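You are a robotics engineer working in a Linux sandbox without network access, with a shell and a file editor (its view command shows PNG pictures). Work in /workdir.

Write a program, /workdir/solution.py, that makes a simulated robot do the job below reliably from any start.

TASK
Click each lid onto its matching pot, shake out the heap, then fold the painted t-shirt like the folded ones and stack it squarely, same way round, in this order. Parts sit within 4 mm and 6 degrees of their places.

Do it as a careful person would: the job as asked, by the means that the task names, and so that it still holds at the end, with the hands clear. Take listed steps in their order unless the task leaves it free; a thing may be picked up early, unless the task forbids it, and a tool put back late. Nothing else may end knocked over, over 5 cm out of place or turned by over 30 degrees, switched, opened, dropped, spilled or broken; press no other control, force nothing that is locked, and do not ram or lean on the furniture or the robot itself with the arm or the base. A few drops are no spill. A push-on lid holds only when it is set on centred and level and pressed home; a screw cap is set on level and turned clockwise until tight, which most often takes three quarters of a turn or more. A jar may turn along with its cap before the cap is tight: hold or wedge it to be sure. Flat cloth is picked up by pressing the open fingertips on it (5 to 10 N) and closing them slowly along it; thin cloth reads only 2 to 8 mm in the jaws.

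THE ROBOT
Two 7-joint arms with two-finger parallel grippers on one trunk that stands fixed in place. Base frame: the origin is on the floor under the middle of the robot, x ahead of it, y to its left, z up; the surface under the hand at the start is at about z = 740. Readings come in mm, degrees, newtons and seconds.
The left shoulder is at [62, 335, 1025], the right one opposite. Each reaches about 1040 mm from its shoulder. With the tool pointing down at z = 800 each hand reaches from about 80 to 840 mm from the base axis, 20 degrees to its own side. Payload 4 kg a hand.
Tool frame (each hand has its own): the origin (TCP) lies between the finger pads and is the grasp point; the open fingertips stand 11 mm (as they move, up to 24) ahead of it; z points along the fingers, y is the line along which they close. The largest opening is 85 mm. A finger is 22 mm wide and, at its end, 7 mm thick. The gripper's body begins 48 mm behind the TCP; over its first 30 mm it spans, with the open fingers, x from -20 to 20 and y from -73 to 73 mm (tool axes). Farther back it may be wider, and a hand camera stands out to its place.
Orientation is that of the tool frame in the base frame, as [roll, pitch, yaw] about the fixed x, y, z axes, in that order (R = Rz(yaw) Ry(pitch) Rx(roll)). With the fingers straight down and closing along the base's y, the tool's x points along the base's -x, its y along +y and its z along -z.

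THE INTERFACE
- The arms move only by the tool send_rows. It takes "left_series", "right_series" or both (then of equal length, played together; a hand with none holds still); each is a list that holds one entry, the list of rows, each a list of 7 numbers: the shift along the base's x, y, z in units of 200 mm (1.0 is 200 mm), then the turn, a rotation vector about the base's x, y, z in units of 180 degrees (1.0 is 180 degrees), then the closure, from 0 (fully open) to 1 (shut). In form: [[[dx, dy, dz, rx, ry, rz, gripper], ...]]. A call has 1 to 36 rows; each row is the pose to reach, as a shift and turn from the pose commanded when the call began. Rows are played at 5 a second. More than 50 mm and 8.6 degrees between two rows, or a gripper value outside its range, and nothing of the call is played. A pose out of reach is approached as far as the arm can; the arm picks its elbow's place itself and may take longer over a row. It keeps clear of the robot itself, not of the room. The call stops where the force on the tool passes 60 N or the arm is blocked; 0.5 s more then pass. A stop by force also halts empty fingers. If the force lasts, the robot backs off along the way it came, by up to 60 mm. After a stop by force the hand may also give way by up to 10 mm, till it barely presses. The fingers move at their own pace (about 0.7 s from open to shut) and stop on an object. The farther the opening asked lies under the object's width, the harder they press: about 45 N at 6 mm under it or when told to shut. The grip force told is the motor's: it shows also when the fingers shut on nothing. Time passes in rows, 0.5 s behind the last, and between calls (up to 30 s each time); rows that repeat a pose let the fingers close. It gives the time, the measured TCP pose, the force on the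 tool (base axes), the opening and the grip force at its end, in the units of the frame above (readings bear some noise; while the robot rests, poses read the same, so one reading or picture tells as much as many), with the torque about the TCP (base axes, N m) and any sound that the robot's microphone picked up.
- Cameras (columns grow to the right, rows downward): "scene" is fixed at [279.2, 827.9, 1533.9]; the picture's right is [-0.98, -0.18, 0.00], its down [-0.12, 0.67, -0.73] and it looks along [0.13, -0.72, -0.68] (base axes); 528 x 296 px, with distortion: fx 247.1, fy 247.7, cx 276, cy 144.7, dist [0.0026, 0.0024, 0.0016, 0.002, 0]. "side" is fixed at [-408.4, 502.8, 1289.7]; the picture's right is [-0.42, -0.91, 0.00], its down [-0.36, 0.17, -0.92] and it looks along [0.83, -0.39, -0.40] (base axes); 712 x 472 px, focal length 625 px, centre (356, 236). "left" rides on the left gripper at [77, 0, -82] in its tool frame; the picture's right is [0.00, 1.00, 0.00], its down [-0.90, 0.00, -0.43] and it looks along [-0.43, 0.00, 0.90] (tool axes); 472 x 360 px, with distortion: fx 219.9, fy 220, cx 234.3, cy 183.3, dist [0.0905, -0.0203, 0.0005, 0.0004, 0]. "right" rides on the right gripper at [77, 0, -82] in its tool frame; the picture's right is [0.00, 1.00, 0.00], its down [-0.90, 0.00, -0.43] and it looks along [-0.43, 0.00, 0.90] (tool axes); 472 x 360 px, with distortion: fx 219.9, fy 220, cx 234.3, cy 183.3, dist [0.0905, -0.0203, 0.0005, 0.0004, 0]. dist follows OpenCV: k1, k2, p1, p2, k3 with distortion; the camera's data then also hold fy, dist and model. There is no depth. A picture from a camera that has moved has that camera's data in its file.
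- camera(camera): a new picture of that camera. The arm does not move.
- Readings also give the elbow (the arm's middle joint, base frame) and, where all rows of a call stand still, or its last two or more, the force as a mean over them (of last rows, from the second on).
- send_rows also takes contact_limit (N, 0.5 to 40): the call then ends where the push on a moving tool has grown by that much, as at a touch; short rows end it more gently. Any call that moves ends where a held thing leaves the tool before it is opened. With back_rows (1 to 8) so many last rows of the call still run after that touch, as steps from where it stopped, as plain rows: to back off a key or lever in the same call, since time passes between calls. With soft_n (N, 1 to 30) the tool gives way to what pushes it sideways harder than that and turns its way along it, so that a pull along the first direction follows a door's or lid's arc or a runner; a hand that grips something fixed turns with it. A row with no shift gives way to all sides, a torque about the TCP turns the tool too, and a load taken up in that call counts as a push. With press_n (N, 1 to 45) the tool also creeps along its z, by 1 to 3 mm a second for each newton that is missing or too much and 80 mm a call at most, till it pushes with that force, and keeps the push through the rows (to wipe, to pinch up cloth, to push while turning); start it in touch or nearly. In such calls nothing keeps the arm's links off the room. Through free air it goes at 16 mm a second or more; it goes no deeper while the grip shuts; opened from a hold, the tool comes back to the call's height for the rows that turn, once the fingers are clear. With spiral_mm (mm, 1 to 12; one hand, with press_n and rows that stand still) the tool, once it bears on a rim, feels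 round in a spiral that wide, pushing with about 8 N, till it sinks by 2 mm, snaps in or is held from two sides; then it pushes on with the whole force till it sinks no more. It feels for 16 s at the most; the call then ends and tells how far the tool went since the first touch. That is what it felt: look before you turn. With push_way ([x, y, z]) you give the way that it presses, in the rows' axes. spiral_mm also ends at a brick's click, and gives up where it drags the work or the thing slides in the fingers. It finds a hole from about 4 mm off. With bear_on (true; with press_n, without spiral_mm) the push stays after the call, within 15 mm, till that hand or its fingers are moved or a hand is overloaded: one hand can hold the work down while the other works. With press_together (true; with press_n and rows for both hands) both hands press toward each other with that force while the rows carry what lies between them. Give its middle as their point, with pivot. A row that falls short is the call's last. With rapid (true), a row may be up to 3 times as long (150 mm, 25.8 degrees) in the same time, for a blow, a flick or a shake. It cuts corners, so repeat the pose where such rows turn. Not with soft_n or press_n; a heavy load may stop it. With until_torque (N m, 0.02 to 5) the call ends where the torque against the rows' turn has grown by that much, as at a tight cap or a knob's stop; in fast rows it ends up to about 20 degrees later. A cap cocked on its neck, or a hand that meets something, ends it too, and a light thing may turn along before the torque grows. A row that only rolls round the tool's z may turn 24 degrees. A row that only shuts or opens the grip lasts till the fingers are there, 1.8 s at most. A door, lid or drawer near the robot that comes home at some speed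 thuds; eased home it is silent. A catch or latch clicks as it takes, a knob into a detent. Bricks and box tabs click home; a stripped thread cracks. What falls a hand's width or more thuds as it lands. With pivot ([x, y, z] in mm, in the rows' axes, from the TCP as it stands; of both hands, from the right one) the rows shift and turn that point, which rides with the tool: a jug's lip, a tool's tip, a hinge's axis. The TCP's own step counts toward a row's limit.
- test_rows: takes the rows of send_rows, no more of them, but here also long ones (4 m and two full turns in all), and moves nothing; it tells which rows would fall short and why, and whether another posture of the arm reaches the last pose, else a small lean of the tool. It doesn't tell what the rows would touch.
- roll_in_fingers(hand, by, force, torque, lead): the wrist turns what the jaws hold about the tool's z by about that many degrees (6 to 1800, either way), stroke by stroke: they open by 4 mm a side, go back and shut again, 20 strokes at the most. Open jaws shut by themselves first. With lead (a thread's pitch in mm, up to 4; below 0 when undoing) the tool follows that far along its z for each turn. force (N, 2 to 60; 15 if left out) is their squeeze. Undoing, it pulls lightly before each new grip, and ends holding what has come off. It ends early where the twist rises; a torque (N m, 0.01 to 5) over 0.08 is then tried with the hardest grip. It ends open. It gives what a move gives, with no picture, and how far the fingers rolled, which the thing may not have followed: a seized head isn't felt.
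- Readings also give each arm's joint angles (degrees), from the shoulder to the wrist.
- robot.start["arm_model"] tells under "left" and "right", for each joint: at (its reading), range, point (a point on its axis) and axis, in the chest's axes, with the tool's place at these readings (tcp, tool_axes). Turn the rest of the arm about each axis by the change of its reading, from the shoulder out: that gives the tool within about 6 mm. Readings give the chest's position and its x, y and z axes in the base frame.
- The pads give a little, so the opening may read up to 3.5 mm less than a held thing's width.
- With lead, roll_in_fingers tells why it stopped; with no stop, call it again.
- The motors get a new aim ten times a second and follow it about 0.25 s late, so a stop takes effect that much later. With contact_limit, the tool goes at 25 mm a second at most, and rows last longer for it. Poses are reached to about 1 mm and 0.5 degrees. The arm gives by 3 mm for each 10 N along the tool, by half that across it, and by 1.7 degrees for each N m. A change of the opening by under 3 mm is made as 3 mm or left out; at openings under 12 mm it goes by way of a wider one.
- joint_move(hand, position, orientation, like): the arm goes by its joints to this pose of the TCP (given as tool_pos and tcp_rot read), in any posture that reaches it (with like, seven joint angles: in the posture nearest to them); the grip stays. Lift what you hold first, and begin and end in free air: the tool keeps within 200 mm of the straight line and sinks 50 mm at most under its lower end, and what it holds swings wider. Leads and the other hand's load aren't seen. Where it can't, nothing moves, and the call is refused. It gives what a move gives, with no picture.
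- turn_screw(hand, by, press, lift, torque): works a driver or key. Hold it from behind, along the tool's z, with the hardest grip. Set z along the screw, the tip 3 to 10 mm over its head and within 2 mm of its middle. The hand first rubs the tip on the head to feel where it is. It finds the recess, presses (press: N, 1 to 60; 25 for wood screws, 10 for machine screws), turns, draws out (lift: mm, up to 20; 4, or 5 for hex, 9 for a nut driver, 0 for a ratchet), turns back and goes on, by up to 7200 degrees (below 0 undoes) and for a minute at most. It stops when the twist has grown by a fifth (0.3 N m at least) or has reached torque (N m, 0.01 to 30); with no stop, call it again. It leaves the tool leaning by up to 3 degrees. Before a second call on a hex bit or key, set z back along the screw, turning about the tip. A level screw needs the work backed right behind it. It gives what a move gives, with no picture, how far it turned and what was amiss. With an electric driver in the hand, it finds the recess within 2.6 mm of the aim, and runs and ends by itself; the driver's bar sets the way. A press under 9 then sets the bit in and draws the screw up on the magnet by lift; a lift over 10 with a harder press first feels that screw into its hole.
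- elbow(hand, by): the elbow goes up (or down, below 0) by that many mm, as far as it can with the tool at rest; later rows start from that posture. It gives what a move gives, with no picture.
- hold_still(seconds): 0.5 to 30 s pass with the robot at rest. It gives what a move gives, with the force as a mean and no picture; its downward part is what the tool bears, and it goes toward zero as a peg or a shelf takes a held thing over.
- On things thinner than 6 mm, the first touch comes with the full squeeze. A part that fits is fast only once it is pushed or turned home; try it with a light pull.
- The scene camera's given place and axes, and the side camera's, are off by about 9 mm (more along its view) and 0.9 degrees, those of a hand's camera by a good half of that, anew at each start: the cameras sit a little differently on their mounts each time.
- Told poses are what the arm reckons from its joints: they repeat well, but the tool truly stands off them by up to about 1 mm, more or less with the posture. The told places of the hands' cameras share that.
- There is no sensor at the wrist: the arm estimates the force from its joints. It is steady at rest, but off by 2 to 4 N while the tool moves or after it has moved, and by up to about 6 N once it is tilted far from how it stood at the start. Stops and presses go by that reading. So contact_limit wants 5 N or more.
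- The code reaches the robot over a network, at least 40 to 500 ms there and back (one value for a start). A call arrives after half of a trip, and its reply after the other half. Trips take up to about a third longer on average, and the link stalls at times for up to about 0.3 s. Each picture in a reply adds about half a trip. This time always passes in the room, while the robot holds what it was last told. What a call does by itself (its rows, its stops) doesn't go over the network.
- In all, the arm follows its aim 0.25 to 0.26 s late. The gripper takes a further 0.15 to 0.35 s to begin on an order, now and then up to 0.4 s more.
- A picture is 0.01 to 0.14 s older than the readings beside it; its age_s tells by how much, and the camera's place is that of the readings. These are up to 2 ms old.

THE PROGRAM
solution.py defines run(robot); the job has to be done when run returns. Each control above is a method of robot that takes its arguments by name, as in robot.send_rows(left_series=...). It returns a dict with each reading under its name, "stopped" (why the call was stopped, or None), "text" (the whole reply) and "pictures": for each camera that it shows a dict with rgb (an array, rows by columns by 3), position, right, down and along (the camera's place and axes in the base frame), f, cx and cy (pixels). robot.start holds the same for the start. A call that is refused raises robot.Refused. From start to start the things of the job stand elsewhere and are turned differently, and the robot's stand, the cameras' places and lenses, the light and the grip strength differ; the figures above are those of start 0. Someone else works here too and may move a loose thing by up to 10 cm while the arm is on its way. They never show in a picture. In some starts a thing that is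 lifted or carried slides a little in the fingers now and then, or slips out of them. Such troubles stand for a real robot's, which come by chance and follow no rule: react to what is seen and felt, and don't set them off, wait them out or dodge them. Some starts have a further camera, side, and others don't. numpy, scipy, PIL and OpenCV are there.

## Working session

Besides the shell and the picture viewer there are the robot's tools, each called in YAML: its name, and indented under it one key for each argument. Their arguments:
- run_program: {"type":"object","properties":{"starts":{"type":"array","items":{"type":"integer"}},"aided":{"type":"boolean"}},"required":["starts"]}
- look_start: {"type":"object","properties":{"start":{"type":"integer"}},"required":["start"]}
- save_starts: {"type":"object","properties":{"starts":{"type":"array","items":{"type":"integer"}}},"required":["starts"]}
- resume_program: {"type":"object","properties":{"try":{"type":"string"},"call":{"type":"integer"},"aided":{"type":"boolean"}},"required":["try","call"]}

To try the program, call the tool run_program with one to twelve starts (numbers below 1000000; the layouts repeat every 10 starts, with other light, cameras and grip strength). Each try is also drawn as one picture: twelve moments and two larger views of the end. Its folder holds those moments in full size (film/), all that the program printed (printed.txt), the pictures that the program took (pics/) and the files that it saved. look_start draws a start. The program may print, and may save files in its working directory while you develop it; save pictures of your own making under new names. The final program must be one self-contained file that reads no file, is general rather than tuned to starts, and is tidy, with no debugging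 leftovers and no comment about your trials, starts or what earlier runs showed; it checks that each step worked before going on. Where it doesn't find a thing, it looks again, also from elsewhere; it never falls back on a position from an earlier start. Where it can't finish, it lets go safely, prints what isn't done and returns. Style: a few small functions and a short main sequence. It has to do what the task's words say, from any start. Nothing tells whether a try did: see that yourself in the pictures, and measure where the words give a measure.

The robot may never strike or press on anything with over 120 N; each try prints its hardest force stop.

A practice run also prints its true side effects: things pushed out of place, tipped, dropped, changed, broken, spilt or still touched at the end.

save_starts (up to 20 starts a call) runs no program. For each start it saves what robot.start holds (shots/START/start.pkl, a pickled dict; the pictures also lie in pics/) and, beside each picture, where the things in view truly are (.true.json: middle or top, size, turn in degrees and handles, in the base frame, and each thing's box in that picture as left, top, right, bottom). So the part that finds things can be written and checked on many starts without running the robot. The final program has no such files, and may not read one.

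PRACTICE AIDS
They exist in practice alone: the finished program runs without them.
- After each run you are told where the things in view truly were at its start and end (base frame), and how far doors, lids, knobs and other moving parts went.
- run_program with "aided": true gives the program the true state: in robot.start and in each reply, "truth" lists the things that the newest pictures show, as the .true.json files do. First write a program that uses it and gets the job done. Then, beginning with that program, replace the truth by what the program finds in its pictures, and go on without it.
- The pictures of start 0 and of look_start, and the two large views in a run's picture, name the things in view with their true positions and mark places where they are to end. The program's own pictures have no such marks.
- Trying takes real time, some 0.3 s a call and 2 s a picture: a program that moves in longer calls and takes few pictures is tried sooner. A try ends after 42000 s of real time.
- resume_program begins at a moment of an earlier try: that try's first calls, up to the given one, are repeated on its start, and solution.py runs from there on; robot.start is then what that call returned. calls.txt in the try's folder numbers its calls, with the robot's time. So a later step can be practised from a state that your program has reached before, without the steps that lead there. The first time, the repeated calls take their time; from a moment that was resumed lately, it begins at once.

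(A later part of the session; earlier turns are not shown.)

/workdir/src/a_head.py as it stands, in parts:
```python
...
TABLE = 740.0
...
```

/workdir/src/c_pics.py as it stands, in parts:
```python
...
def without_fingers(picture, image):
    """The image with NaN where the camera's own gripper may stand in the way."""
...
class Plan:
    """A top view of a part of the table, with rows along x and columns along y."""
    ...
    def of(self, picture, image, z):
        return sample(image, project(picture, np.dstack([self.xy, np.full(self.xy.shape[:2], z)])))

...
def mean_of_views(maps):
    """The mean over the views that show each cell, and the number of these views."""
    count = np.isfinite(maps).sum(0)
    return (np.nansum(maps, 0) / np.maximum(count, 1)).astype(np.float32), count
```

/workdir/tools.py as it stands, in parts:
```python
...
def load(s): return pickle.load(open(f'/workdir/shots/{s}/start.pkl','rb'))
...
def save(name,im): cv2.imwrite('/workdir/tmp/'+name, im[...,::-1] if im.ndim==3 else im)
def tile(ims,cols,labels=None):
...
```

```bash
cd /workdir; cat src/f_cloth_view.py src/g_cloth_moves.py src/h_spread.py src/y_debug.py m_spread.py
```

```text
# ---------------------------------------------------------------- seeing cloth

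# Half the outline of the flat shirt: across from its middle line, and down from the collar's top.
NECK, COLLAR, COLLAR_BASE, SHOULDER_POINT = (0, 16), (50, 0), (56, 16), (132, 46)
CUFF_TOP, CUFF_BOTTOM, UNDERARM, HEM_CORNER, HEM = (245, 123), (186, 207), (151, 187), (155, 435), (0, 435)
HEM_PART = [HEM, HEM_CORNER, (153, 330)]
TOP_PART = [NECK, (30, 12), COLLAR, COLLAR_BASE, SHOULDER_POINT, (150, 58)]
WORKTOP = Plan((200, -760), (1040, 620), 2.5)


def disk(mm, plan=WORKTOP):
    return cv2.getStructuringElement(cv2.MORPH_ELLIPSE, (2 * round(mm / plan.step) + 1,) * 2)


def largest(mask):
    labels, count = ndimage.label(mask)
    return labels == 1 + np.argmax(np.bincount(labels.ravel(), minlength=2)[1:])


def depth_in(mask, plan=WORKTOP):
    """For each cell, how far inside the mask it lies (below 0 outside)."""
    mask = np.uint8(mask)
    return plan.step * (cv2.distanceTransform(mask, cv2.DIST_L2, 5) - cv2.distanceTransform(1 - mask, cv2.DIST_L2, 5) + 0.5 - mask)


def tints(picture):
    """How much warmer, and how much greener, than the bare table each pixel is."""
    logs = np.log(cv2.GaussianBlur(without_fingers(picture, picture["rgb"]), (0, 0), 0.6) + 4)
    warmth, green = logs[..., 0] - logs[..., 2], logs[..., 1] - logs[..., ::2].mean(2)
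    table = Plan((330, -480), (980, 480), 10)
    warm_values, green_values = table.of(picture, warmth, TABLE), table.of(picture, green, TABLE)
    wood = warm_values > np.nanpercentile(warm_values, 80) - 0.1
    return warmth - np.median(warm_values[wood]), green - np.median(green_values[wood])


class TopView:
    """What lies on the table, seen from above as if it lay at one height."""

    def __init__(self, pictures, z=TABLE + 3):
        maps = np.array([[WORKTOP.of(picture, tint, z) for tint in tints(picture)] for picture in pictures])
        (warmth, green), (count, _) = mean_of_views(maps)
        self.seen, self.printed = count > 0, green > 0.13
        pale = (warmth < -0.12) | self.printed | (green < -0.15)
        table = np.argwhere(largest(cv2.morphologyEx(np.uint8(self.seen & ~pale), cv2.MORPH_OPEN, disk(10))))
        self.table = cv2.fillConvexPoly(np.zeros(pale.shape, np.uint8), cv2.convexHull(table[:, ::-1].astype(np.int32)), 1)
        pale = cv2.morphologyEx(np.uint8(pale) & cv2.erode(self.table, disk(12)), cv2.MORPH_CLOSE, disk(3))
        self.things = cv2.morphologyEx(np.uint8(ndimage.binary_fill_holes(pale)), cv2.MORPH_OPEN, disk(5)) > 0


def outline_of(mask):
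    return WORKTOP.place(max(cv2.findContours(np.uint8(mask), cv2.RETR_EXTERNAL, cv2.CHAIN_APPROX_NONE)[0], key=len)[:, 0, ::-1])


def both_sides(half):
    """Points every 5 mm along a half outline and its mirror image, and their normals."""
    half = np.array(half, float)
    legs = [np.linspace(a, b, max(2, int(np.linalg.norm(b - a) / 5)), endpoint=False) for a, b in zip(half, half[1:])]
    points = np.vstack(legs)
    normals = np.vstack([[turned(unit(leg[1] - leg[0]), 90)] * len(leg) for leg in legs])
    normals *= np.sign(normals[0] @ (points[0] - [0, 220]))
    return np.vstack([points, points * [-1, 1]]), np.vstack([normals, normals * [-1, 1]])


class Frame:
    """Where a shirt lies: the place of its collar's top and the bearing from hem to collar."""

    def __init__(self, origin, bearing_up):
        self.origin, self.bearing = np.array(origin, float), bearing_up
        self.up, self.across = heading(bearing_up), heading(bearing_up + 90)

    def place(self, points):
        return self.origin + np.asarray(points, float) @ [self.across, -self.up]

    def local(self, places):
        return (np.asarray(places) - self.origin) @ np.transpose([self.across, -self.up])


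def match_outline(mask, half):
    """Lay a part of the shirt's outline on the mask's edge; returns its frame and its mean miss."""
    depth, edge = depth_in(mask), outline_of(mask)
    points, normals = both_sides(half)

    def misses(x):
        frame = Frame(x[:2], x[2])
        inner, outer = (WORKTOP.at(depth, frame.place((points + side * normals) * [x[3], 1])) for side in (-6, 6))
        return np.r_[(inner + outer) / 2, (inner - outer - 12) / 2]

    guesses = []
    for i in range(0, len(edge), 3):
        along = bearing(edge[(i + 22) % len(edge)] - edge[i - 22])
        for up in (along - 90, along + 90):
            guesses.append(np.r_[edge[i] + half[0][1] * heading(up), up, 0.97])
    guesses.sort(key=lambda x: np.minimum(np.abs(misses(x)), 25).mean())
    bounds = [-np.inf] * 3 + [0.86], [np.inf] * 3 + [1.03]
    fit = min((least_squares(misses, x, bounds=bounds, x_scale=[3, 3, 1, 0.02], loss="soft_l1", f_scale=3, ftol=1e-3)
               for x in guesses[:8]), key=lambda f: f.cost)
    return Frame(fit.x[:2], fit.x[2]), 2 * np.abs(fit.fun).mean()


# ---------------------------------------------------------------- handling cloth

SIDE = {LEFT: 1, RIGHT: -1}
OTHER = {LEFT: RIGHT, RIGHT: LEFT}
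PINCH_GAP = 36.0
HAND_CORNERS = np.array([[x, side * y, z] for x, y, z in ((100, 45, -85), (0, 62, -40), (0, 48, -250), (-48, 0, -250)) for side in (-1, 1)])


def pinch_pose(hand, place, closing, wall, z=TABLE, gap=PINCH_GAP, slant=0.0):
    """Both open fingertips on the cloth, closing along this bearing as nearly as reach and the wall allow."""
    def option(yaw, lean):
        turn = attitude(yaw, lean * heading(yaw))
        tip = [np.clip(-lean, -9, 9), 0, tip_ahead(gap)]
        goal = pose([*place, z] - turn.apply(tip), yaw, lean * heading(yaw), gap)
        room = (goal[:3] + turn.apply(HAND_CORNERS))[:, 1].min() - wall
        awkward = max(0, abs(yaw - bearing(place - SHOULDER[hand][:2])) - 135)
        return (0.5 * abs(nearest_turn(yaw + 90 - closing, 0, 180)) + abs(lean - slant) + 0.02 * abs(yaw - 15 * SIDE[hand]) + awkward
                + 3 * abs(overreach(hand, goal[:3], goal[4:6])) + 2 * max(0, 20 - room)), goal

    yaws = nearest_turn(closing, 0, 15) + np.arange(-120, 121, 15)
    return min((option(yaw, lean) for yaw in yaws for lean in range(-48, 49, 4)), key=lambda o: o[0])[1]


def holds_cloth(arms, hand):
    return arms.grip[hand] == 0 and arms.gap(hand) > 1.2


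def pinch(arms, goals, force=7):
    """Press the open fingertips on the cloth and close them along it."""
    arms.travel({hand: but(goal, by=(0, 0, 50)) for hand, goal in goals.items()}, TABLE + 150)
    arms.move({hand: [but(goal, by=(0, 0, 20)), but(goal, by=(0, 0, 8))] for hand, goal in goals.items()}, step=30)
    rows = {hand: [but(arms.at(hand), gap=share * goal[6]) for share in (1, 1, 1, 0.66, 0.33, 0)] for hand, goal in goals.items()}
    arms.play(rows, press_n=force, push_way=[0, 0, -1])
    note("pinch", arms.readings["t"], *[(h, g.round().tolist(), (arms.at(h) - g)[2].round(1), arms.gap(h), arms.readings[h + "_force"]) for h, g in goals.items()], arms.readings["stopped"])
    if not all(holds_cloth(arms, hand) for hand in goals):
        raise Trouble("the fingers did not catch the cloth")


def let_go(arms, hands):
    arms.move({hand: [but(arms.at(hand), gap=PINCH_GAP)] * 2 + [but(arms.at(hand), gap=PINCH_GAP, by=(0, 0, 70))] for hand in hands})


def shake(arms, hands):
    swings = [(0, 0, 70), (0, 0, -50)] * 2 + [(-60, 0, 0), (50, 0, 0), (-50, 0, 0), (0, 0, 0), (0, 0, 0)]
    stop = arms.play({hand: [reachable(hand, but(arms.at(hand), by=by)) for by in swings] for hand in hands}, rapid=True)
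    note("shaken", arms.readings["t"], stop, [arms.gap(h) for h in hands])
    if stop or not all(holds_cloth(arms, hand) for hand in hands):
        raise Trouble("the cloth slipped out of the fingers")


def hang(arms, places, height):
    """Lift what the hands hold until it hangs free under these places."""
    turn = 90 - bearing(arms.at(LEFT) - arms.at(RIGHT))
    yaws = {hand: np.clip(arms.at(hand)[3] + turn, -110, 110) if len(places) == 2 else 0 for hand in places}
    arms.move({hand: [but(arms.at(hand), by=(0, 0, 130)), pose([*place, height], yaws[hand], (20, 0), 0)]
               for hand, place in places.items()}, step=[45, 60])


def lay(arms, ends, way, length, z=TABLE + 35, drag=1.2):
    """Let hanging cloth touch the table and draw it out flat, the hands ending over these places."""
    back = np.r_[-drag * length * heading(way), length]
    low = {hand: pose([*end, z], arms.at(hand)[3], (0, 0), 0) for hand, end in ends.items()}
    arms.move({hand: [but(goal, by=back + [0, 0, 15]), but(goal, by=back), goal] for hand, goal in low.items()}, step=[60, 10, 42])
    note("laid", arms.readings["t"], [arms.gap(h) for h in ends])


# ---------------------------------------------------------------- spreading the shirt

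class Bench:
    """What stands on the table besides the shirt, and where there is room to work."""

    def __init__(self, paints):
        self.paints = np.min([np.linalg.norm(WORKTOP.xy - disc.centre[:2], axis=2) for disc in paints], 0) < 55
        self.left_limit = min(disc.centre[1] for disc in paints) - 35
        self.pile, self.pile_mask, self.wall, self.middle = None, None, None, None

    def shirt_in(self, view):
        loose = cv2.morphologyEx(np.uint8(view.things & ~self.paints & ~self.pile_mask), cv2.MORPH_OPEN, disk(8))
        shirt = largest(loose)
        if shirt.sum() * WORKTOP.step ** 2 < 8000:
            raise Trouble("the shirt is not to be seen")
        return shirt


def overhead(hand, x, y, z=1290):
    """The pose that has the camera over this place, looking straight down."""
    return reachable(hand, pose([x, y, z] - attitude(0, (25, 0)).apply(CAMERA_IN_TOOL), 0, (25, 0)))


def look_down(arms, places):
    arms.travel({hand: overhead(hand, *place) for hand, place in places.items()})
    return [arms.picture(hand) for hand in places]


def find_pile(view):
    """The most rectangular thing of a folded shirt's size that shows a print: its mask, middle and print."""
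    labels, count = ndimage.label(cv2.morphologyEx(np.uint8(view.things), cv2.MORPH_OPEN, disk(25)))
    best, found = 0.86, None
    for mask in (labels == k + 1 for k in range(count)):
        middle, sides, _ = cv2.minAreaRect(np.float32(outline_of(mask)))
        fill = mask.sum() * WORKTOP.step ** 2 / max(np.prod(sides), 1)
        if fill > best and 150 < min(sides) and max(sides) < 290 and (mask & view.printed).any():
            best, found = fill, mask
    return found


def survey_cloth(arms, bench):
    """Find the pile and the wall beside the heap; returns the view that shows the heap."""
    arms.travel({LEFT: PARKED[LEFT]})
    pictures = look_down(arms, {RIGHT: (300, -290)})
    pile = find_pile(TopView(pictures, TABLE + 40))
    if pile is None:
        raise Trouble("the pile is not to be seen")
    bench.pile_mask = depth_in(pile) > -25
    bench.middle = np.clip((WORKTOP.xy[pile][:, 1].max() + bench.left_limit) / 2, -20, 120)
    view = TopView(look_down(arms, {RIGHT: (570, -330)}))
    bench.wall = WORKTOP.xy[view.table > 0][:, 1].min() + 10
    note("bench", bench.middle, bench.wall, WORKTOP.xy[pile].mean(0))
    return view


def tip_pinch(hand, shirt, tip, wall):
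    """A pinch on the cloth just inside this tip of its outline."""
    near = WORKTOP.xy[shirt & (np.linalg.norm(WORKTOP.xy - tip, axis=2) < 55)]
    inward = unit(near.mean(0) - tip)
    return pinch_pose(hand, tip + 27 * inward, bearing(inward), wall)


def outlying_tip(shirt, bench):
    """The hand and the tip that sticks out farthest, of those that are easy to get at."""
    edge, middle = outline_of(shirt), WORKTOP.xy[shirt].mean(0)
    hand = LEFT if middle[1] > 0 else RIGHT
    stretch = np.linalg.norm(edge - SHOULDER[hand][:2], axis=1)
    merit = np.linalg.norm(edge - middle, axis=1) - 0.5 * np.maximum(stretch - 700, 0) - 2 * np.maximum(bench.wall + 35 - edge[:, 1], 0)
    return hand, edge[np.argmax(merit)]


def take_far_tip(arms, bench, holder):
    """Shake what one hand holds, trail it over the table and take its farthest tip with the other."""
    free, side = OTHER[holder], SIDE[holder]
    arms.travel({free: overhead(free, 480, -side * 430, 1200)})
    hang(arms, {holder: (660, side * 150)}, TABLE + 540)
    shake(arms, [holder])
    lay(arms, {holder: (730, side * 290)}, side * 90, 450, z=TABLE + 70, drag=1.1)
    view = TopView(look_down(arms, {free: (540, -side * 140, 1200)}))
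    shirt = bench.shirt_in(view)
    edge = outline_of(shirt)
    spans = np.linalg.norm(edge - arms.at(holder)[:2], axis=1) * (side * edge[:, 1] < 200)
    keep(view, shirt, [edge[np.argmax(spans)]])
    pinch(arms, {free: tip_pinch(free, shirt, edge[np.argmax(spans)], bench.wall)})


def shake_out(arms, bench, way, length, end_x, slack=0):
    """Lift the shirt with both hands, pull it taut, shake it and lay it out along x."""
    half = np.linalg.norm(arms.at(LEFT)[:3] - arms.at(RIGHT)[:3]) / 2
    hang(arms, {hand: (620, bench.middle + SIDE[hand] * (half - 5)) for hand in HANDS}, TABLE + length + 90)
    if slack:
        stop = arms.move({hand: but(arms.at(hand), by=(0, SIDE[hand] * slack, 0)) for hand in HANDS}, step=10, contact_limit=5)
        note("stretch", half, [arms.at(h)[1] for h in HANDS], stop, [arms.readings[h + "_force"] for h in HANDS])
        half = (arms.at(LEFT)[1] - arms.at(RIGHT)[1]) / 2 - 4
    shake(arms, HANDS)
    lay(arms, {hand: (end_x, bench.middle + SIDE[hand] * half) for hand in HANDS}, way, length)
    let_go(arms, HANDS)


def look_at_shirt(arms, bench):
    view = TopView(look_down(arms, {LEFT: (480, bench.middle + 170), RIGHT: (350, bench.middle - 170)}))
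    return view, bench.shirt_in(view)


def corner_near(shirt, frame, point, outward):
    """The shirt's corner near this point of its pattern."""
    edge = outline_of(shirt)
    near = edge[np.argsort(np.linalg.norm(edge - frame.place(point), axis=1))[:30]]
    return near[np.argmax(frame.local(near) @ outward)]


def take_end(arms, bench, frame, places):
    """Pinch the shirt at two places of one end; returns whether the face that is up will be toward the robot."""
    left, right = sorted(places, key=lambda place: -place[1])
    closing = frame.bearing + (90 if VARIANT & 1 else 0)
    pinch(arms, {LEFT: pinch_pose(LEFT, left, closing, bench.wall), RIGHT: pinch_pose(RIGHT, right, closing, bench.wall)})
    return (left + right - 2 * frame.place((0, 220))) @ turned(left - right, -90) > 0


def spread_shirt(arms, bench):
    view = survey_cloth(arms, bench)
    shirt = bench.shirt_in(view)
    hand, tip = outlying_tip(shirt, bench)
    keep(view, shirt, [tip])
    pinch(arms, {hand: tip_pinch(hand, shirt, tip, bench.wall)})
    take_far_tip(arms, bench, hand)
    shake_out(arms, bench, 0, 340, 790, slack=40)
    for _ in range(3):
        view, shirt = look_at_shirt(arms, bench)
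        (hem, hem_miss), (top, top_miss) = match_outline(shirt, HEM_PART), match_outline(shirt, TOP_PART)
        face_up = (view.printed & shirt).sum() * WORKTOP.step ** 2 > 1200
        note("view", arms.readings["t"], "hem", round(hem_miss, 1), hem.origin.round(), round(hem.bearing), "top", round(top_miss, 1), top.origin.round(), round(top.bearing), face_up, shirt.sum() * 6.25)
        if hem_miss < 5 and hem_miss < top_miss + 3:
            frame, length, by_hem = hem, 470, True
            places = [corner_near(shirt, hem, np.array(HEM_CORNER) * [s, 1], [s, 1]) + 24 * (hem.up - s * hem.across) for s in (-1, 1)]
        elif top_miss < 4.5:
            frame, length, by_hem = top, 410, False
            places = top.place([(-100, 57), (100, 57)])
        else:
            return keep(view, shirt, [])
        keep(view, shirt, places)
        toward_robot = take_end(arms, bench, frame, places)
        way = 180 if toward_robot == face_up else 0
        shake_out(arms, bench, way, length, 370 if way else 810)
        if by_hem:
            break
    keep(*look_at_shirt(arms, bench), [])


import pickle, time
_views, _last, VARIANT = [], [], 0
_picture = Arms.picture


def _recording(self, hand):
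    _last.append(_picture(self, hand))
    return _last[-1]


Arms.picture = _recording


def note(*things):
    with open("log.txt", "a") as f:
        print(*things, file=f)


def keep(view, shirt, marks):
    pics = _last[-2:]
    _views.append(dict(pics=[{k: v for k, v in p.items()} for p in pics], shirt=np.packbits(shirt), marks=np.array(marks)))
    _last.clear()
    pickle.dump(_views, open("views.pkl", "wb"))


def run(robot):
    global VARIANT
    VARIANT = int(abs(robot.start["left_tool_pos"][0]) * 10) % 8
    note("variant", VARIANT)
    arms = Arms(robot)
    arms.unwind(LEFT, view_of(LEFT, np.array([470, 450, TABLE]), 450))
    arms.unwind(RIGHT, PARKED[RIGHT])
    try:
        lids, pots = survey_paints(arms)
        bench = Bench([*lids.values(), *pots.values()])
        pickle.dump((arms.mounts, [d.centre for d in [*lids.values(), *pots.values()]]), open("cal.pkl", "wb"))
        _last.clear()
        spread_shirt(arms, bench)
    except Trouble as trouble:
        print(trouble)
```

```bash
cd /workdir; cat src/d_discs.py src/e_lids.py; cat t4.py tools.py show.py mk.sh
```

```text
# ---------------------------------------------------------------- finding lids and pots

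PAINTS = {"red": (1.0, -1.0, 0.0, -0.09), "yellow": (0.0, 1.0, -1.0, -0.10), "blue": (-1.0, 0.0, 1.0, 0.08)}
LID_RADIUS, LID_HEIGHT, PAINT_RADIUS = 19.2, 12.0, 14.0
CIRCLE = heading(np.arange(0, 360, 10.0)).T


class Disc:
    """The top of a lid or the paint in a pot's mouth; a tool along its axis has its lean."""

    def __init__(self, colour, is_lid, centre, lean=(0, 0)):
        self.colour, self.is_lid, self.centre, self.lean = colour, is_lid, np.array(centre, float), np.array(lean, float)

    def rim(self, centre, lean, swell=0.0):
        radius = (LID_RADIUS if self.is_lid else PAINT_RADIUS) + swell
        return centre + radius * CIRCLE @ (tilt(lean).as_matrix().T)[:2]


def paint_mask(picture, colour):
    rgb = cv2.GaussianBlur(picture["rgb"].astype(np.float32), (0, 0), 0.6)
    share = rgb / (rgb.sum(2, keepdims=True) + 25)
    strength = {name: share @ np.float32(w[:3]) + w[3] for name, w in PAINTS.items()}
    strength["red"] -= np.maximum(strength["yellow"], 0)
    return cv2.morphologyEx(np.uint8(strength[colour] > 0.12), cv2.MORPH_OPEN, np.ones((3, 3)))


def round_patches(picture, colour):
    """For each round patch of this colour: the camera's place, the ray to it and the angle it spans."""
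    for contour in cv2.findContours(paint_mask(picture, colour), cv2.RETR_EXTERNAL, cv2.CHAIN_APPROX_NONE)[0]:
        sides = cv2.minAreaRect(contour)[1]
        if min(sides) > max(6, 0.45 * max(sides)) and cv2.contourArea(contour) > 0.7 * np.prod(sides):
            rays = rays_of(picture, contour)
            middle = unit(rays.mean(0))
            yield picture["position"], middle, 2 * np.arccos((rays @ middle).min())


def spot_disc(pictures, colour, is_lid, other=None):
    """Where the views agree on a round patch of this colour, size and height, or None."""
    radius, heights = (LID_RADIUS, np.arange(6, 16, 3)) if is_lid else (PAINT_RADIUS, np.arange(38, 62, 3))
    patches = [patch for picture in pictures for patch in round_patches(picture, colour) if patch[1][2] < -0.3]
    if other:
        patches = [patch for patch in patches if np.linalg.norm(np.cross(other.centre - patch[0], patch[1])) > 20]
    if not patches:
        return None
    places = np.array([eye + ray * (TABLE + h - eye[2]) / ray[2] for eye, ray, _ in patches for h in heights])
    score = 0
    for eye, ray, span in patches:
        miss = np.linalg.norm(np.cross(places - eye, ray), axis=1)
        size = span * np.linalg.norm(places - eye, axis=1) / (2 * radius)
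        score += np.exp(-(miss / 14) ** 2 - ((size - 1) / 0.18) ** 2)
    if score.max() > 0.5 * min(2, len(pictures)):
        return Disc(colour, is_lid, places[np.argmax(score)] + [0, 0, is_lid * LID_HEIGHT / 2])


def disc_outline(picture, disc):
    """Pixels on the first sharp edge round the disc's middle, or None where this view shows no such face."""
    rgb, expected = without_fingers(picture, picture["rgb"]), project(picture, disc.rim(disc.centre, disc.lean))
    middle, size = expected.mean(0), np.ptp(expected, axis=0).max() / 2
    if expected.min() < -50:
        return None
    steps = np.arange(0, 1.7 * size + 3, 0.25)
    for _ in range(3):
        rays = sample(rgb, middle + CIRCLE[:, None] * steps[:, None])
        slope = np.linalg.norm(ndimage.gaussian_filter1d(rays, 2.5, axis=1, order=1), axis=2)
        slope = np.nan_to_num(slope, nan=-1.0)
        sharp = slope > np.maximum(0.35 * np.median(slope.max(1)), 1.0)
        peaks = sharp[:, 1:-1] & (slope[:, 1:-1] >= slope[:, :-2]) & (slope[:, 1:-1] > slope[:, 2:]) & (slope[:, 2:] > 0)
        edge = (middle + CIRCLE * steps[np.argmax(peaks, 1) + 1, None])[peaks.any(1)]
        if len(edge) < 28:
            return None
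        middle = edge.mean(0)
    shape = expected - expected.mean(0)
    misfit = ((edge - middle) @ CIRCLE.T - (shape @ CIRCLE.T).max(0)).max(1)
    return edge if np.percentile(np.abs(misfit), 80) < 0.2 * size else None


def outline_error(picture, rim, edge):
    """How many pixels each edge point lies outside the picture of the rim."""
    return (edge @ CIRCLE.T - (project(picture, rim) @ CIRCLE.T).max(0)).max(1)


def fit_discs(pictures, loose, in_set, calibrate=False):
    """Fit the discs to their outlines; those in the set share one axis. Returns the mounts' corrections, or None."""
    discs = loose + in_set
    seen = [(p, i, edge) for p in pictures for i, d in enumerate(discs) if (edge := disc_outline(p, d)) is not None]
    if any(sum(i == k for _, i, _ in seen) < 2 for k in range(len(discs))):
        return None
    groups = [min(i, len(loose)) for i in range(len(discs))]
    start = [np.ravel([d.centre for d in discs]), np.zeros(2 * max(groups) + 2), np.zeros(2), np.zeros(12 * calibrate)]
    cuts = np.cumsum([len(part) for part in start[:-1]])

    def unpack(x):
        centres, leans, swell, mounts = np.split(x, cuts)
        return centres.reshape(-1, 3), leans.reshape(-1, 2), swell, dict(zip(HANDS, mounts.reshape(-1, 6)))

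    def errors(x):
        centres, leans, swell, mounts = unpack(x)
        rims = [d.rim(c, leans[g], swell[int(d.is_lid)]) for d, c, g in zip(discs, centres, groups)]
        cameras = {id(p): remounted(p, mounts[p["hand"]]) if mounts else p for p in pictures}
        terms = [outline_error(cameras[id(p)], rims[i], edge) for p, i, edge in seen]
        pots = np.array([c for d, c in zip(discs, centres) if not d.is_lid]).reshape(-1, 3)
        terms.append(3 * np.diff(pots @ pointing(leans[-1])))
        terms += [mount * np.repeat([0.1, 1.0], 3) for mount in mounts.values()]
        return np.concatenate(terms + [swell, 0.02 * leans.ravel()])

    start = np.concatenate(start)
    fit = least_squares(errors, start, bounds=(start - 30, start + 30), loss="soft_l1", f_scale=0.4, ftol=1e-4, max_nfev=40)
    centres, leans, _, mounts = unpack(fit.x)
    for disc, centre, group in zip(discs, centres, groups):
        lies_flat = disc.is_lid and centre[2] < TABLE + 30 and np.hypot(*leans[group]) < 6
        disc.centre, disc.lean = centre, leans[group] * (not lies_flat)
    return mounts


# ---------------------------------------------------------------- capping the pots

PARKED = {LEFT: pose([380, 600, 1120], 0, (10, 10)), RIGHT: pose([420, -300, 1120], 0, (10, 0))}
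AROUND = ((-80, (-10, -25)), (0, (-20, 0)), (80, (-10, 25)), (130, (-10, 0)))
SEAT_HEIGHT, LID_GAP, LID_GRIP = 6.0, 56.0, 28.0


def find_paints(arms):
    """The middle of the coloured discs, searched for from several places."""
    for target in ((470, 450), (700, 450), (470, 150), (750, 100)):
        picture = arms.look(LEFT, np.array([*target, TABLE]), 450)
        discs = [spot_disc([picture], colour, is_lid) for colour in PAINTS for is_lid in (True, False)]
        places = [disc.centre for disc in discs if disc]
        if len(places) >= 3:
            return picture, (np.min(places, 0) + np.max(places, 0)) / 2
    raise Trouble("the paint set is not to be seen")


def survey_paints(arms):
    """Find lids and pots from all round, and from them how the hands' cameras sit on their mounts."""
    first, middle = find_paints(arms)
    pictures = [first] + [arms.look(LEFT, middle, 300, yaw, lean) for yaw, lean in AROUND]
    arms.travel({LEFT: PARKED[LEFT]})
    pictures += [arms.look(RIGHT, middle, 400, yaw, lean) for yaw, lean in ((10, (10, 35)), (80, (5, 35)))]
    arms.travel({RIGHT: PARKED[RIGHT]})
    lids = {colour: spot_disc(pictures, colour, True) for colour in PAINTS}
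    pots = {colour: spot_disc(pictures, colour, False, lids[colour]) for colour in PAINTS}
    if not all([*lids.values(), *pots.values()]):
        raise Trouble("a lid or a pot is not to be seen")
    for _ in range(2):
        mounts = fit_discs(pictures, [*lids.values()], [*pots.values()], calibrate=True)
        if mounts is None:
            raise Trouble("a lid or a pot is not seen from two sides")
        pictures = [remounted(picture, mounts[picture["hand"]]) for picture in pictures]
        arms.mounts = {hand: arms.mounts[hand] + mounts[hand] for hand in HANDS}
    return lids, pots


def tool_over(disc, hold, height, gap):
    """The pose whose fingertips, shut on a lid, hold the lid's top at this height over the disc."""
    rotation = tilt(disc.lean) * hold
    slant = np.arccos(-hold.apply([0, 0, 1.0])[2].round(6))
    middle = disc.centre - (height - LID_HEIGHT / 2) * pointing(disc.lean)
    return pose_of(middle - rotation.apply([0, 0, tip_ahead(2 * LID_RADIUS) - 3.5 + 9 * np.sin(slant)]), rotation, gap)


def best_hold(lid, pot, others):
    """How to turn the hand on the lid so that it reaches both places and has room for its fingers."""
    def cost(yaw, pitch):
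        hold = Rotation.from_euler("yxz", [pitch, 180, yaw], degrees=True)
        ends = [tool_over(lid, hold, 0, LID_GAP), tool_over(pot, hold, SEAT_HEIGHT, LID_GAP)]
        across = heading(yaw + 90)
        room = min(np.linalg.norm(lid.centre[:2] + side * across - other.centre[:2]) for side in (-45, 45) for other in others)
        return (abs(pitch) + 0.03 * abs(yaw) + 0.4 * abs(across @ lid.lean) + max(0, 60 - room)
                + 3 * sum(abs(overreach(LEFT, end[:3], end[4:6])) for end in ends))

    yaw, pitch = min(((yaw, pitch) for yaw in range(-110, 111, 10) for pitch in range(-30, 31, 5)), key=lambda c: cost(*c))
    return Rotation.from_euler("yxz", [pitch, 180, yaw], degrees=True)


def close_views(arms, place):
    return [arms.look(LEFT, place, 220, yaw, lean, TABLE + 160) for yaw, lean in ((-60, (-12, -20)), (0, (-25, 0)), (60, (-12, 20)))]


def locate(arms, old):
    """Measure a lid or a pot anew from close by; if it has gone, search round its old place."""
    place = old.centre
    for attempt in range(4):
        pictures = close_views(arms, place)
        if attempt:
            pictures += [arms.look(LEFT, place, 380, yaw, lean) for yaw, lean in AROUND[:3]]
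        stayed = sum(still_there(picture, old, 4.0) for picture in pictures) >= 2
        disc = Disc(old.colour, old.is_lid, old.centre, old.lean) if stayed else spot_disc(pictures, old.colour, old.is_lid)
        if disc and np.linalg.norm(disc.centre - place) > 45:
            place = disc.centre
        elif disc and fit_discs(pictures, [disc], []) is not None:
            note("located", disc.colour, disc.is_lid, attempt, stayed, disc.centre.round(1), (disc.centre - old.centre).round(1), disc.lean.round(1), old.lean.round(1))
            return disc
    raise Trouble(f"the {old.colour} {'lid' if old.is_lid else 'pot'} is not to be found")


def still_there(picture, disc, within=2.5):
    eye, body = picture["position"], disc.centre + disc.is_lid * LID_HEIGHT / 2 * pointing(disc.lean)
    misses = [np.linalg.norm(np.cross(body - eye, ray)) for _, ray, _ in round_patches(picture, disc.colour)]
    edge = disc_outline(picture, disc)
    if edge is not None:
        misses.append(np.linalg.norm(np.cross(disc.centre - eye, unit(rays_of(picture, edge).mean(0)))))
    if within < 3: note("still", disc.colour, disc.is_lid, np.round(misses, 1))
    return min(misses, default=np.inf) < within


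def hover_over(arms, disc, hover):
    """Go to the pose `hover(disc)` and see that the disc still lies there; returns it as last measured."""
    moved = True
    for _ in range(4):
        arms.travel({LEFT: hover(disc)}, TABLE + 140)
        if not moved or still_there(arms.picture(LEFT), disc):
            return disc
        old, disc = disc, locate(arms, disc)
        moved = np.linalg.norm(disc.centre - old.centre) > 2.5
    raise Trouble(f"the {disc.colour} things do not lie still")


def pick_lid(arms, lid, pot, others):
    """Take the lid by its side; returns how the hand is turned on it."""
    lid = hover_over(arms, lid, lambda d: tool_over(d, best_hold(d, pot, others), 50, LID_GAP))
    hold = best_hold(lid, pot, others)
    down = tool_over(lid, hold, 0, LID_GAP)
    arms.move({LEFT: [tool_over(lid, hold, 12, LID_GAP), down, down, but(down, gap=LID_GRIP)]}, step=[20, 6, 6, 6])
    note("grasp", hold.as_euler("yxz", degrees=True).round(), arms.gap(LEFT), arms.readings["left_force"], arms.readings["left_gripper_force"])
    arms.move({LEFT: tool_over(lid, hold, 40, LID_GRIP)}, step=20)
    return hold


def check_lid_held(arms):
    if abs(arms.gap(LEFT) - 2 * LID_RADIUS) > 3.5:
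        raise Trouble("the lid is not in the fingers")


def put_lid(arms, pot, hold):
    """Set the lid on the pot, centred and level, and let go of it."""
    def beside(disc):
        return but(tool_over(disc, hold, 50, LID_GRIP), by=hold.apply([-45.0, 0, 0]) * [1, 1, 0])

    check_lid_held(arms)
    pot = hover_over(arms, pot, beside)
    arms.move({LEFT: [tool_over(pot, hold, 40, LID_GRIP)] + [tool_over(pot, hold, 19, LID_GRIP)] * 2}, step=15)
    check_lid_held(arms)
    arms.play({LEFT: [arms.at(LEFT)] * 7}, press_n=10, push_way=pointing(pot.lean).tolist())
    note("set", np.round(arms.at(LEFT)[:3] - tool_over(pot, hold, 0, LID_GRIP)[:3], 1), arms.readings["left_force"], arms.heard)
    arms.move({LEFT: [but(arms.at(LEFT), gap=LID_GAP)] * 2 + [tool_over(pot, hold, 50, LID_GAP)]}, step=25)
    return pot


def press_lid(arms, lid):
    """Press on the lid's middle with the shut fingertips, harder and harder, until it snaps."""
    axis, yaw = pointing(lid.lean), arms.at(LEFT)[3]
    lean = reachable_lean(LEFT, lid.centre + [0, 0, tip_ahead(0)], lid.lean)
    above, near = (pose(lid.centre - clear * axis - tip_ahead(0) * pointing(lean), yaw, lean, 0) for clear in (40, 5))
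    arms.travel({LEFT: above}, TABLE + 120)
    arms.move({LEFT: [above, near]}, step=15)
    for force in (18, 30, 45):
        if not snapped(arms):
            arms.play({LEFT: [arms.at(LEFT)] * 8}, press_n=force, push_way=axis.tolist())
            note("press", force, np.round(arms.at(LEFT)[:3] - near[:3], 1), arms.readings["left_force"], arms.heard)
    for _ in range(2):
        if not snapped(arms) and np.linalg.norm(arms.readings["left_force"]) < 53:
            arms.play({LEFT: [but(arms.at(LEFT), by=2.0 * axis)] * 3})
            note("deeper", np.round(arms.at(LEFT)[:3] - near[:3], 1), arms.readings["left_force"], arms.heard)
    arms.move({LEFT: above}, step=15)
    arms.move({LEFT: but(above, gap=OPEN, by=(0, 0, 30))})


def snapped(arms):
    return any("snap" in sound or "click" in sound for sound in arms.heard)


def sits_on(lid, pot):
    offset, axis = lid.centre - pot.centre, pointing(pot.lean)
    note("sits", offset.round(1), (lid.lean - pot.lean).round(1))
    return np.linalg.norm(np.cross(offset, axis)) < 4 and 0 < -offset @ axis < 14 and np.hypot(*lid.lean - pot.lean) < 12


def cap_pot(arms, lid, pot, others):
    """Returns the lid as it sits on the pot."""
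    pot, lid = locate(arms, pot), locate(arms, lid)
    for _ in range(4):
        arms.heard.clear()
        try:
            pot = put_lid(arms, pot, pick_lid(arms, lid, pot, others + [pot]))
        except Trouble as trouble:
            note("trouble", trouble)
            arms.move({LEFT: but(arms.at(LEFT), gap=OPEN)})
            lid = locate(arms, lid)
            continue
        lid = locate(arms, Disc(lid.colour, True, pot.centre - SEAT_HEIGHT * pointing(pot.lean), pot.lean))
        if sits_on(lid, pot) and not snapped(arms):
            press_lid(arms, lid)
            lid = locate(arms, lid)
        if sits_on(lid, pot) and snapped(arms):
            return lid
    raise Trouble(f"the {lid.colour} lid does not click on")


def cap_pots(arms):
    lids, pots = survey_paints(arms)
    for colour in PAINTS:
        others = [discs[other] for discs in (lids, pots) for other in PAINTS if other != colour]
        lids[colour] = cap_pot(arms, lids[colour], pots[colour], others)
    arms.travel({LEFT: PARKED[LEFT]})


import time,sys
from tools import *
exec(open('src/a_head.py').read()+open('src/c_pics.py').read()+open('src/f_cloth_view.py').read())
fs=['runs/006_start2/pics/040_left.png','runs/006_start9/pics/040_left.png','runs/006_start9/pics/019_left.png','runs/006_start8/pics/020_left.png']+glob.glob('runs/004_start0/pics/0[3-9]*_left.png')
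ims=[]
for f in fs:
    p=dict(loadpic(f),gap=85); t0=time.time(); V=TopView([p]); m=largest(V.things)
    im=np.nan_to_num(WORKTOP.of(p,p['rgb'].astype(np.float32),TABLE+3)).astype(np.uint8); im[~V.seen]//=2; im[V.table==0]//=2
    px=lambda P:((np.array(P)-WORKTOP.low)/WORKTOP.step)[:,::-1].round().astype(int)
    for q in px(outline_of(m)): im[q[1],q[0]]=(255,255,0)
    for half,col in ((HEM_PART,(255,0,0)),(TOP_PART,(0,0,255))):
        F,e=match_outline(m,half); print(f[5:],round(e,1),F.origin.round(),round(F.bearing),round(time.time()-t0,2))
        for q in px(F.place(both_sides(half)[0])): cv2.circle(im,tuple(q),1,col,-1)
    ims.append(im[::-1,::-1])
save('a.png',tile(ims[:6],3))
import pickle, json, numpy as np, cv2, glob, os
def load(s): return pickle.load(open(f'/workdir/shots/{s}/start.pkl','rb'))
def truth(s):
    out={}
    f=f'/workdir/shots/{s}/pics/000_scene.true.json'
    return json.load(open(f))['things']
def save(name,im): cv2.imwrite('/workdir/tmp/'+name, im[...,::-1] if im.ndim==3 else im)
def tile(ims,cols,labels=None):
    h=max(i.shape[0] for i in ims); w=max(i.shape[1] for i in ims)
    rows=(len(ims)+cols-1)//cols
    o=np.zeros((rows*h,cols*w,3),np.uint8)
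    for k,i in enumerate(ims):
        if i.ndim==2: i=np.dstack([i]*3)
        i=np.ascontiguousarray(i).copy()
        if labels: cv2.putText(i,str(labels[k]),(4,16),0,0.55,(255,0,255),2)
        o[k//cols*h:k//cols*h+i.shape[0],k%cols*w:k%cols*w+i.shape[1]]=i
    return o
from base import *
def loadpic(f):
    p=json.load(open(f[:-4]+'.json')); p={k:(np.array(v) if isinstance(v,list) else v) for k,v in p.items()}
    p['rgb']=cv2.imread(f)[...,::-1].copy(); return p
def grid(im,x0,x1,y0,y1,res,step=100):
    im=np.ascontiguousarray(im).copy()
    for x in range(int(np.ceil(x0/step))*step,int(x1),step):
        r=int((x1-x)/res); cv2.line(im,(0,r),(8,r),(0,0,255),1); cv2.putText(im,str(x),(9,r+4),0,0.35,(0,0,255),1)
        for y in range(int(np.ceil(y0/step))*step,int(y1),step): cv2.drawMarker(im,(int((y1-y)/res),r),(0,0,255),0,4)
    for y in range(int(np.ceil(y0/step))*step,int(y1),step):
        c=int((y1-y)/res); cv2.putText(im,str(y),(c-12,im.shape[0]-4),0,0.35,(0,0,255),1)
    return im
import sys
from tools import *
# usage: show.py rundir [filter] [scale] [cols] [from] [to]
d=sys.argv[1] if sys.argv[1]!='last' else sorted(glob.glob('runs/*'))[-1]
flt=sys.argv[2].split(',') if len(sys.argv)>2 else ['']
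sc=float(sys.argv[3]) if len(sys.argv)>3 else 1
cols=int(sys.argv[4]) if len(sys.argv)>4 else 3
a=int(sys.argv[5]) if len(sys.argv)>5 else 1
b=int(sys.argv[6]) if len(sys.argv)>6 else 99999
fs=[f for f in sorted(glob.glob(d+'/pics/*.png'),key=lambda f:int(os.path.basename(f).split('_')[0])) if any(k in os.path.basename(f) for k in flt) and a<=int(os.path.basename(f).split('_')[0])<=b]
ims=[cv2.imread(f)[...,::-1] for f in fs]
W=int(472*sc)
ims=[cv2.resize(i,None,fx=W/i.shape[1],fy=W/i.shape[1],interpolation=cv2.INTER_AREA if W<i.shape[1] else cv2.INTER_CUBIC) for i in ims]
save('a.png',tile(ims,cols,[os.path.basename(f)[:-4] for f in fs])); print(d,len(fs))
#!/bin/sh
# usage: mk.sh mainfile
cd /workdir; cat src/[a-y]_*.py $1 > solution.py; python -c "import ast;ast.parse(open('solution.py').read())"; wc -l solution.py
```

```bash
cd /workdir; for s in 20 21 22 23 29; do echo == $s; grep -v '^elbow\|^raised' runs/011_start$s/log.txt | cut -c1-260; tail -2 runs/011_start$s/calls.txt | cut -c1-200; done; ls runs/011_start23; ls -la --time-style=full-iso runs/011_start2*/film.png
```

```text
== 20
variant 2
bench 70.70482129986152 -572.5 [ 460.31393298 -262.54673721]
pinch 82.5 ('right', [684.0, -512.0, 763.0, 106.0, 1.0, -4.0, 36.0], np.float64(5.2), 3.6, [0.8, 1.1, 7.5]) None
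shaken 91.5 None [3.1]
laid 97.3 [3.1]
pinch 115.7 ('left', [812.0, 109.0, 765.0, -31.0, 17.0, -10.0, 36.0], np.float64(4.2), 3.1, [-0.8, -0.3, 7.3]) None
stretch 203.99973651943768 [np.float64(297.2), np.float64(-154.8)] stopped in row 4 (right hand): the force on the tool changed by as much as was asked; the commanded pose now lies on the row's line, as far along as the tool got [[-2.3, -6.0, -0.6], [-2.2, 1.1
shaken 125.2 None [3.1, 3.6]
laid 129.9 [3.1, 3.6]
view 135.6 hem 2.0 [942.  75.] 3 top 8.9 [488. 120.] -188 True 108700.0
pinch 153.9 ('left', [533.0, 185.0, 763.0, 93.0, -0.0, 0.0, 36.0], np.float64(3.9), 3.6, [-2.6, -0.5, 7.1]) ('right', [545.0, -80.0, 763.0, -87.0, 0.0, -0.0, 36.0], np.float64(3.7), 4.3, [-0.6, -1.0, 6.1]) None
shaken 160.7 None [3.6, 4.0]
laid 167.0 [3.6, 4.0]
73 174.1 s hold_still
74 174.3 s camera
== 21
variant 3
bench 28.337564202765577 -620.0 [ 442.54021566 -345.99390136]
pinch 87.3 ('right', [691.0, -491.0, 763.0, 72.0, 0.0, 0.0, 36.0], np.float64(5.8), 3.7, [2.2, 0.6, 7.4]) None
shaken 96.0 None [3.2]
laid 101.9 [2.8]
pinch 120.9 ('left', [688.0, 97.0, 763.0, 17.0, 0.0, 0.0, 36.0], np.float64(8.2), 3.2, [0.6, -1.6, 7.2]) None
stretch 194.51929210235164 [np.float64(250.1), np.float64(-192.8)] stopped in row 4 (left hand): the force on the tool changed by as much as was asked; the commanded pose now lies on the row's line, as far along as the tool got [[0.4, -0.6, 0.3], [-0.9, 2.1, 0
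shaken 131.7 None [3.2, 2.8]
laid 136.5 [3.2, 2.8]
view 143.3 hem 13.6 [380. -22.] 184 top 5.2 [628. -66.] -145 True 79750.0
59 146.7 s hold_still
60 147.0 s camera
== 22
variant 5
bench 109.28743030710251 -575.0 [ 412.13721012 -217.55182713]
37 73.9 s camera
38 77.0 s send_rows
== 23
variant 2
bench 19.938234363340115 -620.0 [ 459.98593283 -333.25655003]
pinch 83.9 ('right', [712.0, -575.0, 764.0, 94.0, 1.0, -8.0, 36.0], np.float64(5.9), 4.5, [2.6, -1.4, 7.0]) None
shaken 94.0 None [3.8]
laid 99.8 [3.5]
pinch 118.4 ('left', [815.0, 110.0, 765.0, -24.0, 18.0, -8.0, 36.0], np.float64(2.4), 4.5, [0.8, -0.2, 6.5]) None
stretch 205.90996211936908 [np.float64(254.1), np.float64(-214.2)] stopped in row 4 (left hand): the force on the tool changed by as much as was asked; the commanded pose now lies on the row's line, as far along as the tool got [[0.9, -5.2, -0.5], [1.5, 2.7, 3
shaken 128.6 None [2.9, 3.2]
laid 133.3 [2.9, 3.2]
view 139.1 hem 2.2 [945.  56.] 8 top 8.9 [581. 181.] -253 True 111100.0
pinch 156.8 ('left', [527.0, 127.0, 763.0, 98.0, -0.0, 0.0, 36.0], np.float64(3.5), 3.5, [-0.3, -0.3, 7.0]) ('right', [565.0, -140.0, 763.0, -82.0, 0.0, -0.0, 36.0], np.float64(4.0), 3.5, [1.5, -0.8, 6.8]) None
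shaken 164.4 None [3.5, 2.9]
laid 170.7 [3.2, 2.9]
73 178.8 s hold_still
74 179.0 s camera
== 29
variant 7
bench 47.541154953349604 -672.5 [ 384.47878148 -312.01928156]
pinch 72.0 ('right', [735.0, -426.0, 763.0, -40.0, 0.0, -0.0, 36.0], np.float64(5.1), 4.8, [-1.0, -0.9, 6.3]) None
shaken 80.8 None [4.3]
laid 86.7 [4.1]
pinch 105.8 ('left', [720.0, 47.0, 764.0, 30.0, 7.0, 4.0, 36.0], np.float64(4.9), 4.3, [-0.2, -0.5, 7.2]) None
stretch 167.51245476083264 [np.float64(236.8), np.float64(-139.6)] stopped in row 4 (right hand): the force on the tool changed by as much as was asked; the commanded pose now lies on the row's line, as far along as the tool got [[-0.9, -1.7, 1.1], [-1.5, 3.3,
shaken 115.5 None [4.3, 4.3]
laid 120.1 [4.1, 4.3]
view 126.3 hem 2.9 [934.  25.] 6 top 8.2 [479.  31.] -185 False 111162.5
pinch 143.0 ('left', [519.0, 106.0, 763.0, 6.0, 0.0, 0.0, 36.0], np.float64(3.5), 4.1, [-0.3, 0.9, 7.5]) ('right', [551.0, -154.0, 763.0, 6.0, 0.0, 0.0, 36.0], np.float64(2.9), 4.1, [-1.7, 1.3, 7.9]) None
shaken 150.4 None [4.1, 4.1]
laid 156.2 [4.1, 4.1]
72 165.7 s hold_still
73 165.7 s camera
cal.pkl
calls.txt
film
film.png
log.txt
pics
printed.txt
solution.py
views.pkl
-rw-r--r-- 1 agent agent 1244660 1970-01-01 00:00:00.000000000 +0000 runs/011_start20/film.png
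-rw-r--r-- 1 agent agent 1254565 1970-01-01 00:00:00.000000000 +0000 runs/011_start21/film.png
-rw-r--r-- 1 agent agent 1313426 1970-01-01 00:00:00.000000000 +0000 runs/011_start22/film.png
-rw-r--r-- 1 agent agent 1340274 1970-01-01 00:00:00.000000000 +0000 runs/011_start23/film.png
-rw-r--r-- 1 agent agent 1340588 1970-01-01 00:00:00.000000000 +0000 runs/011_start24/film.png
-rw-r--r-- 1 agent agent 1342112 1970-01-01 00:00:00.000000000 +0000 runs/011_start25/film.png
-rw-r--r-- 1 agent agent 1365129 1970-01-01 00:00:00.000000000 +0000 runs/011_start26/film.png
-rw-r--r-- 1 agent agent 1380487 1970-01-01 00:00:00.000000000 +0000 runs/011_start27/film.png
-rw-r--r-- 1 agent agent 1141617 1970-01-01 00:00:00.000000000 +0000 runs/011_start28/film.png
-rw-r--r-- 1 agent agent 1362111 1970-01-01 00:00:00.000000000 +0000 runs/011_start29/film.png
```

```bash
cd /workdir; cat > v.py <<'EOF'
# usage: v.py RUNPREFIX viewindex(s) [starts] -> top views
import sys
from tools import *
exec(open('src/a_head.py').read()+open('src/c_pics.py').read()+open('src/f_cloth_view.py').read())
def topim(pics,plan,z=TABLE+3,mode='mean'):
    maps=np.array([plan.of(p,without_fingers(p,p['rgb']),z) for p in pics])
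    if mode=='mean':
        im,c=mean_of_views(maps)
    else:
        # nearest camera
        d=np.array([np.linalg.norm(plan.xy-p['position'][:2],axis=2) for p in pics]); d[~np.isfinite(maps[...,0])]=1e9
        im=np.nan_to_num(np.take_along_axis(maps,np.argmin(d,0)[None,...,None],0)[0])
    return np.clip(im,0,255).astype(np.uint8)
if __name__=='__main__':
    pre=sys.argv[1]; idx=[int(k) for k in sys.argv[2].split(',')]
    ds=sorted(glob.glob(f'runs/{pre}_start*'))
    if len(sys.argv)>3 and sys.argv[3]!='all': ds=[d for d in ds if d.split('start')[1] in sys.argv[3].split(',')]
    res=float(sys.argv[4]) if len(sys.argv)>4 else 1.6
    cols=int(sys.argv[5]) if len(sys.argv)>5 else 4
    box=eval(sys.argv[6]) if len(sys.argv)>6 else ((280,-320),(920,400))
    P=Plan(*box,res)
    ims=[];lab=[]
    for d in ds:
        if not os.path.exists(d+'/views.pkl'): continue
        V=pickle.load(open(d+'/views.pkl','rb'))
        for i in idx:
            if i>=len(V): continue
            v=V[i]; im=topim(v['pics'],P,mode='near')
            g=im.astype(np.float32); im=np.clip((g-60)*1.35,0,255).astype(np.uint8)
            for m in np.reshape(v['marks'],(-1,2)):
                q=((m-P.low)/P.step).round().astype(int); cv2.circle(im,(q[1],q[0]),3,(255,0,0),-1)
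            ims.append(im[::-1,::-1]); lab.append(d.split('start')[1]+':'+str(i))
    save('a.png',tile(ims,cols,lab))
EOF
python v.py 011 -1 all 1.6 3
```

```text
(no output)
```

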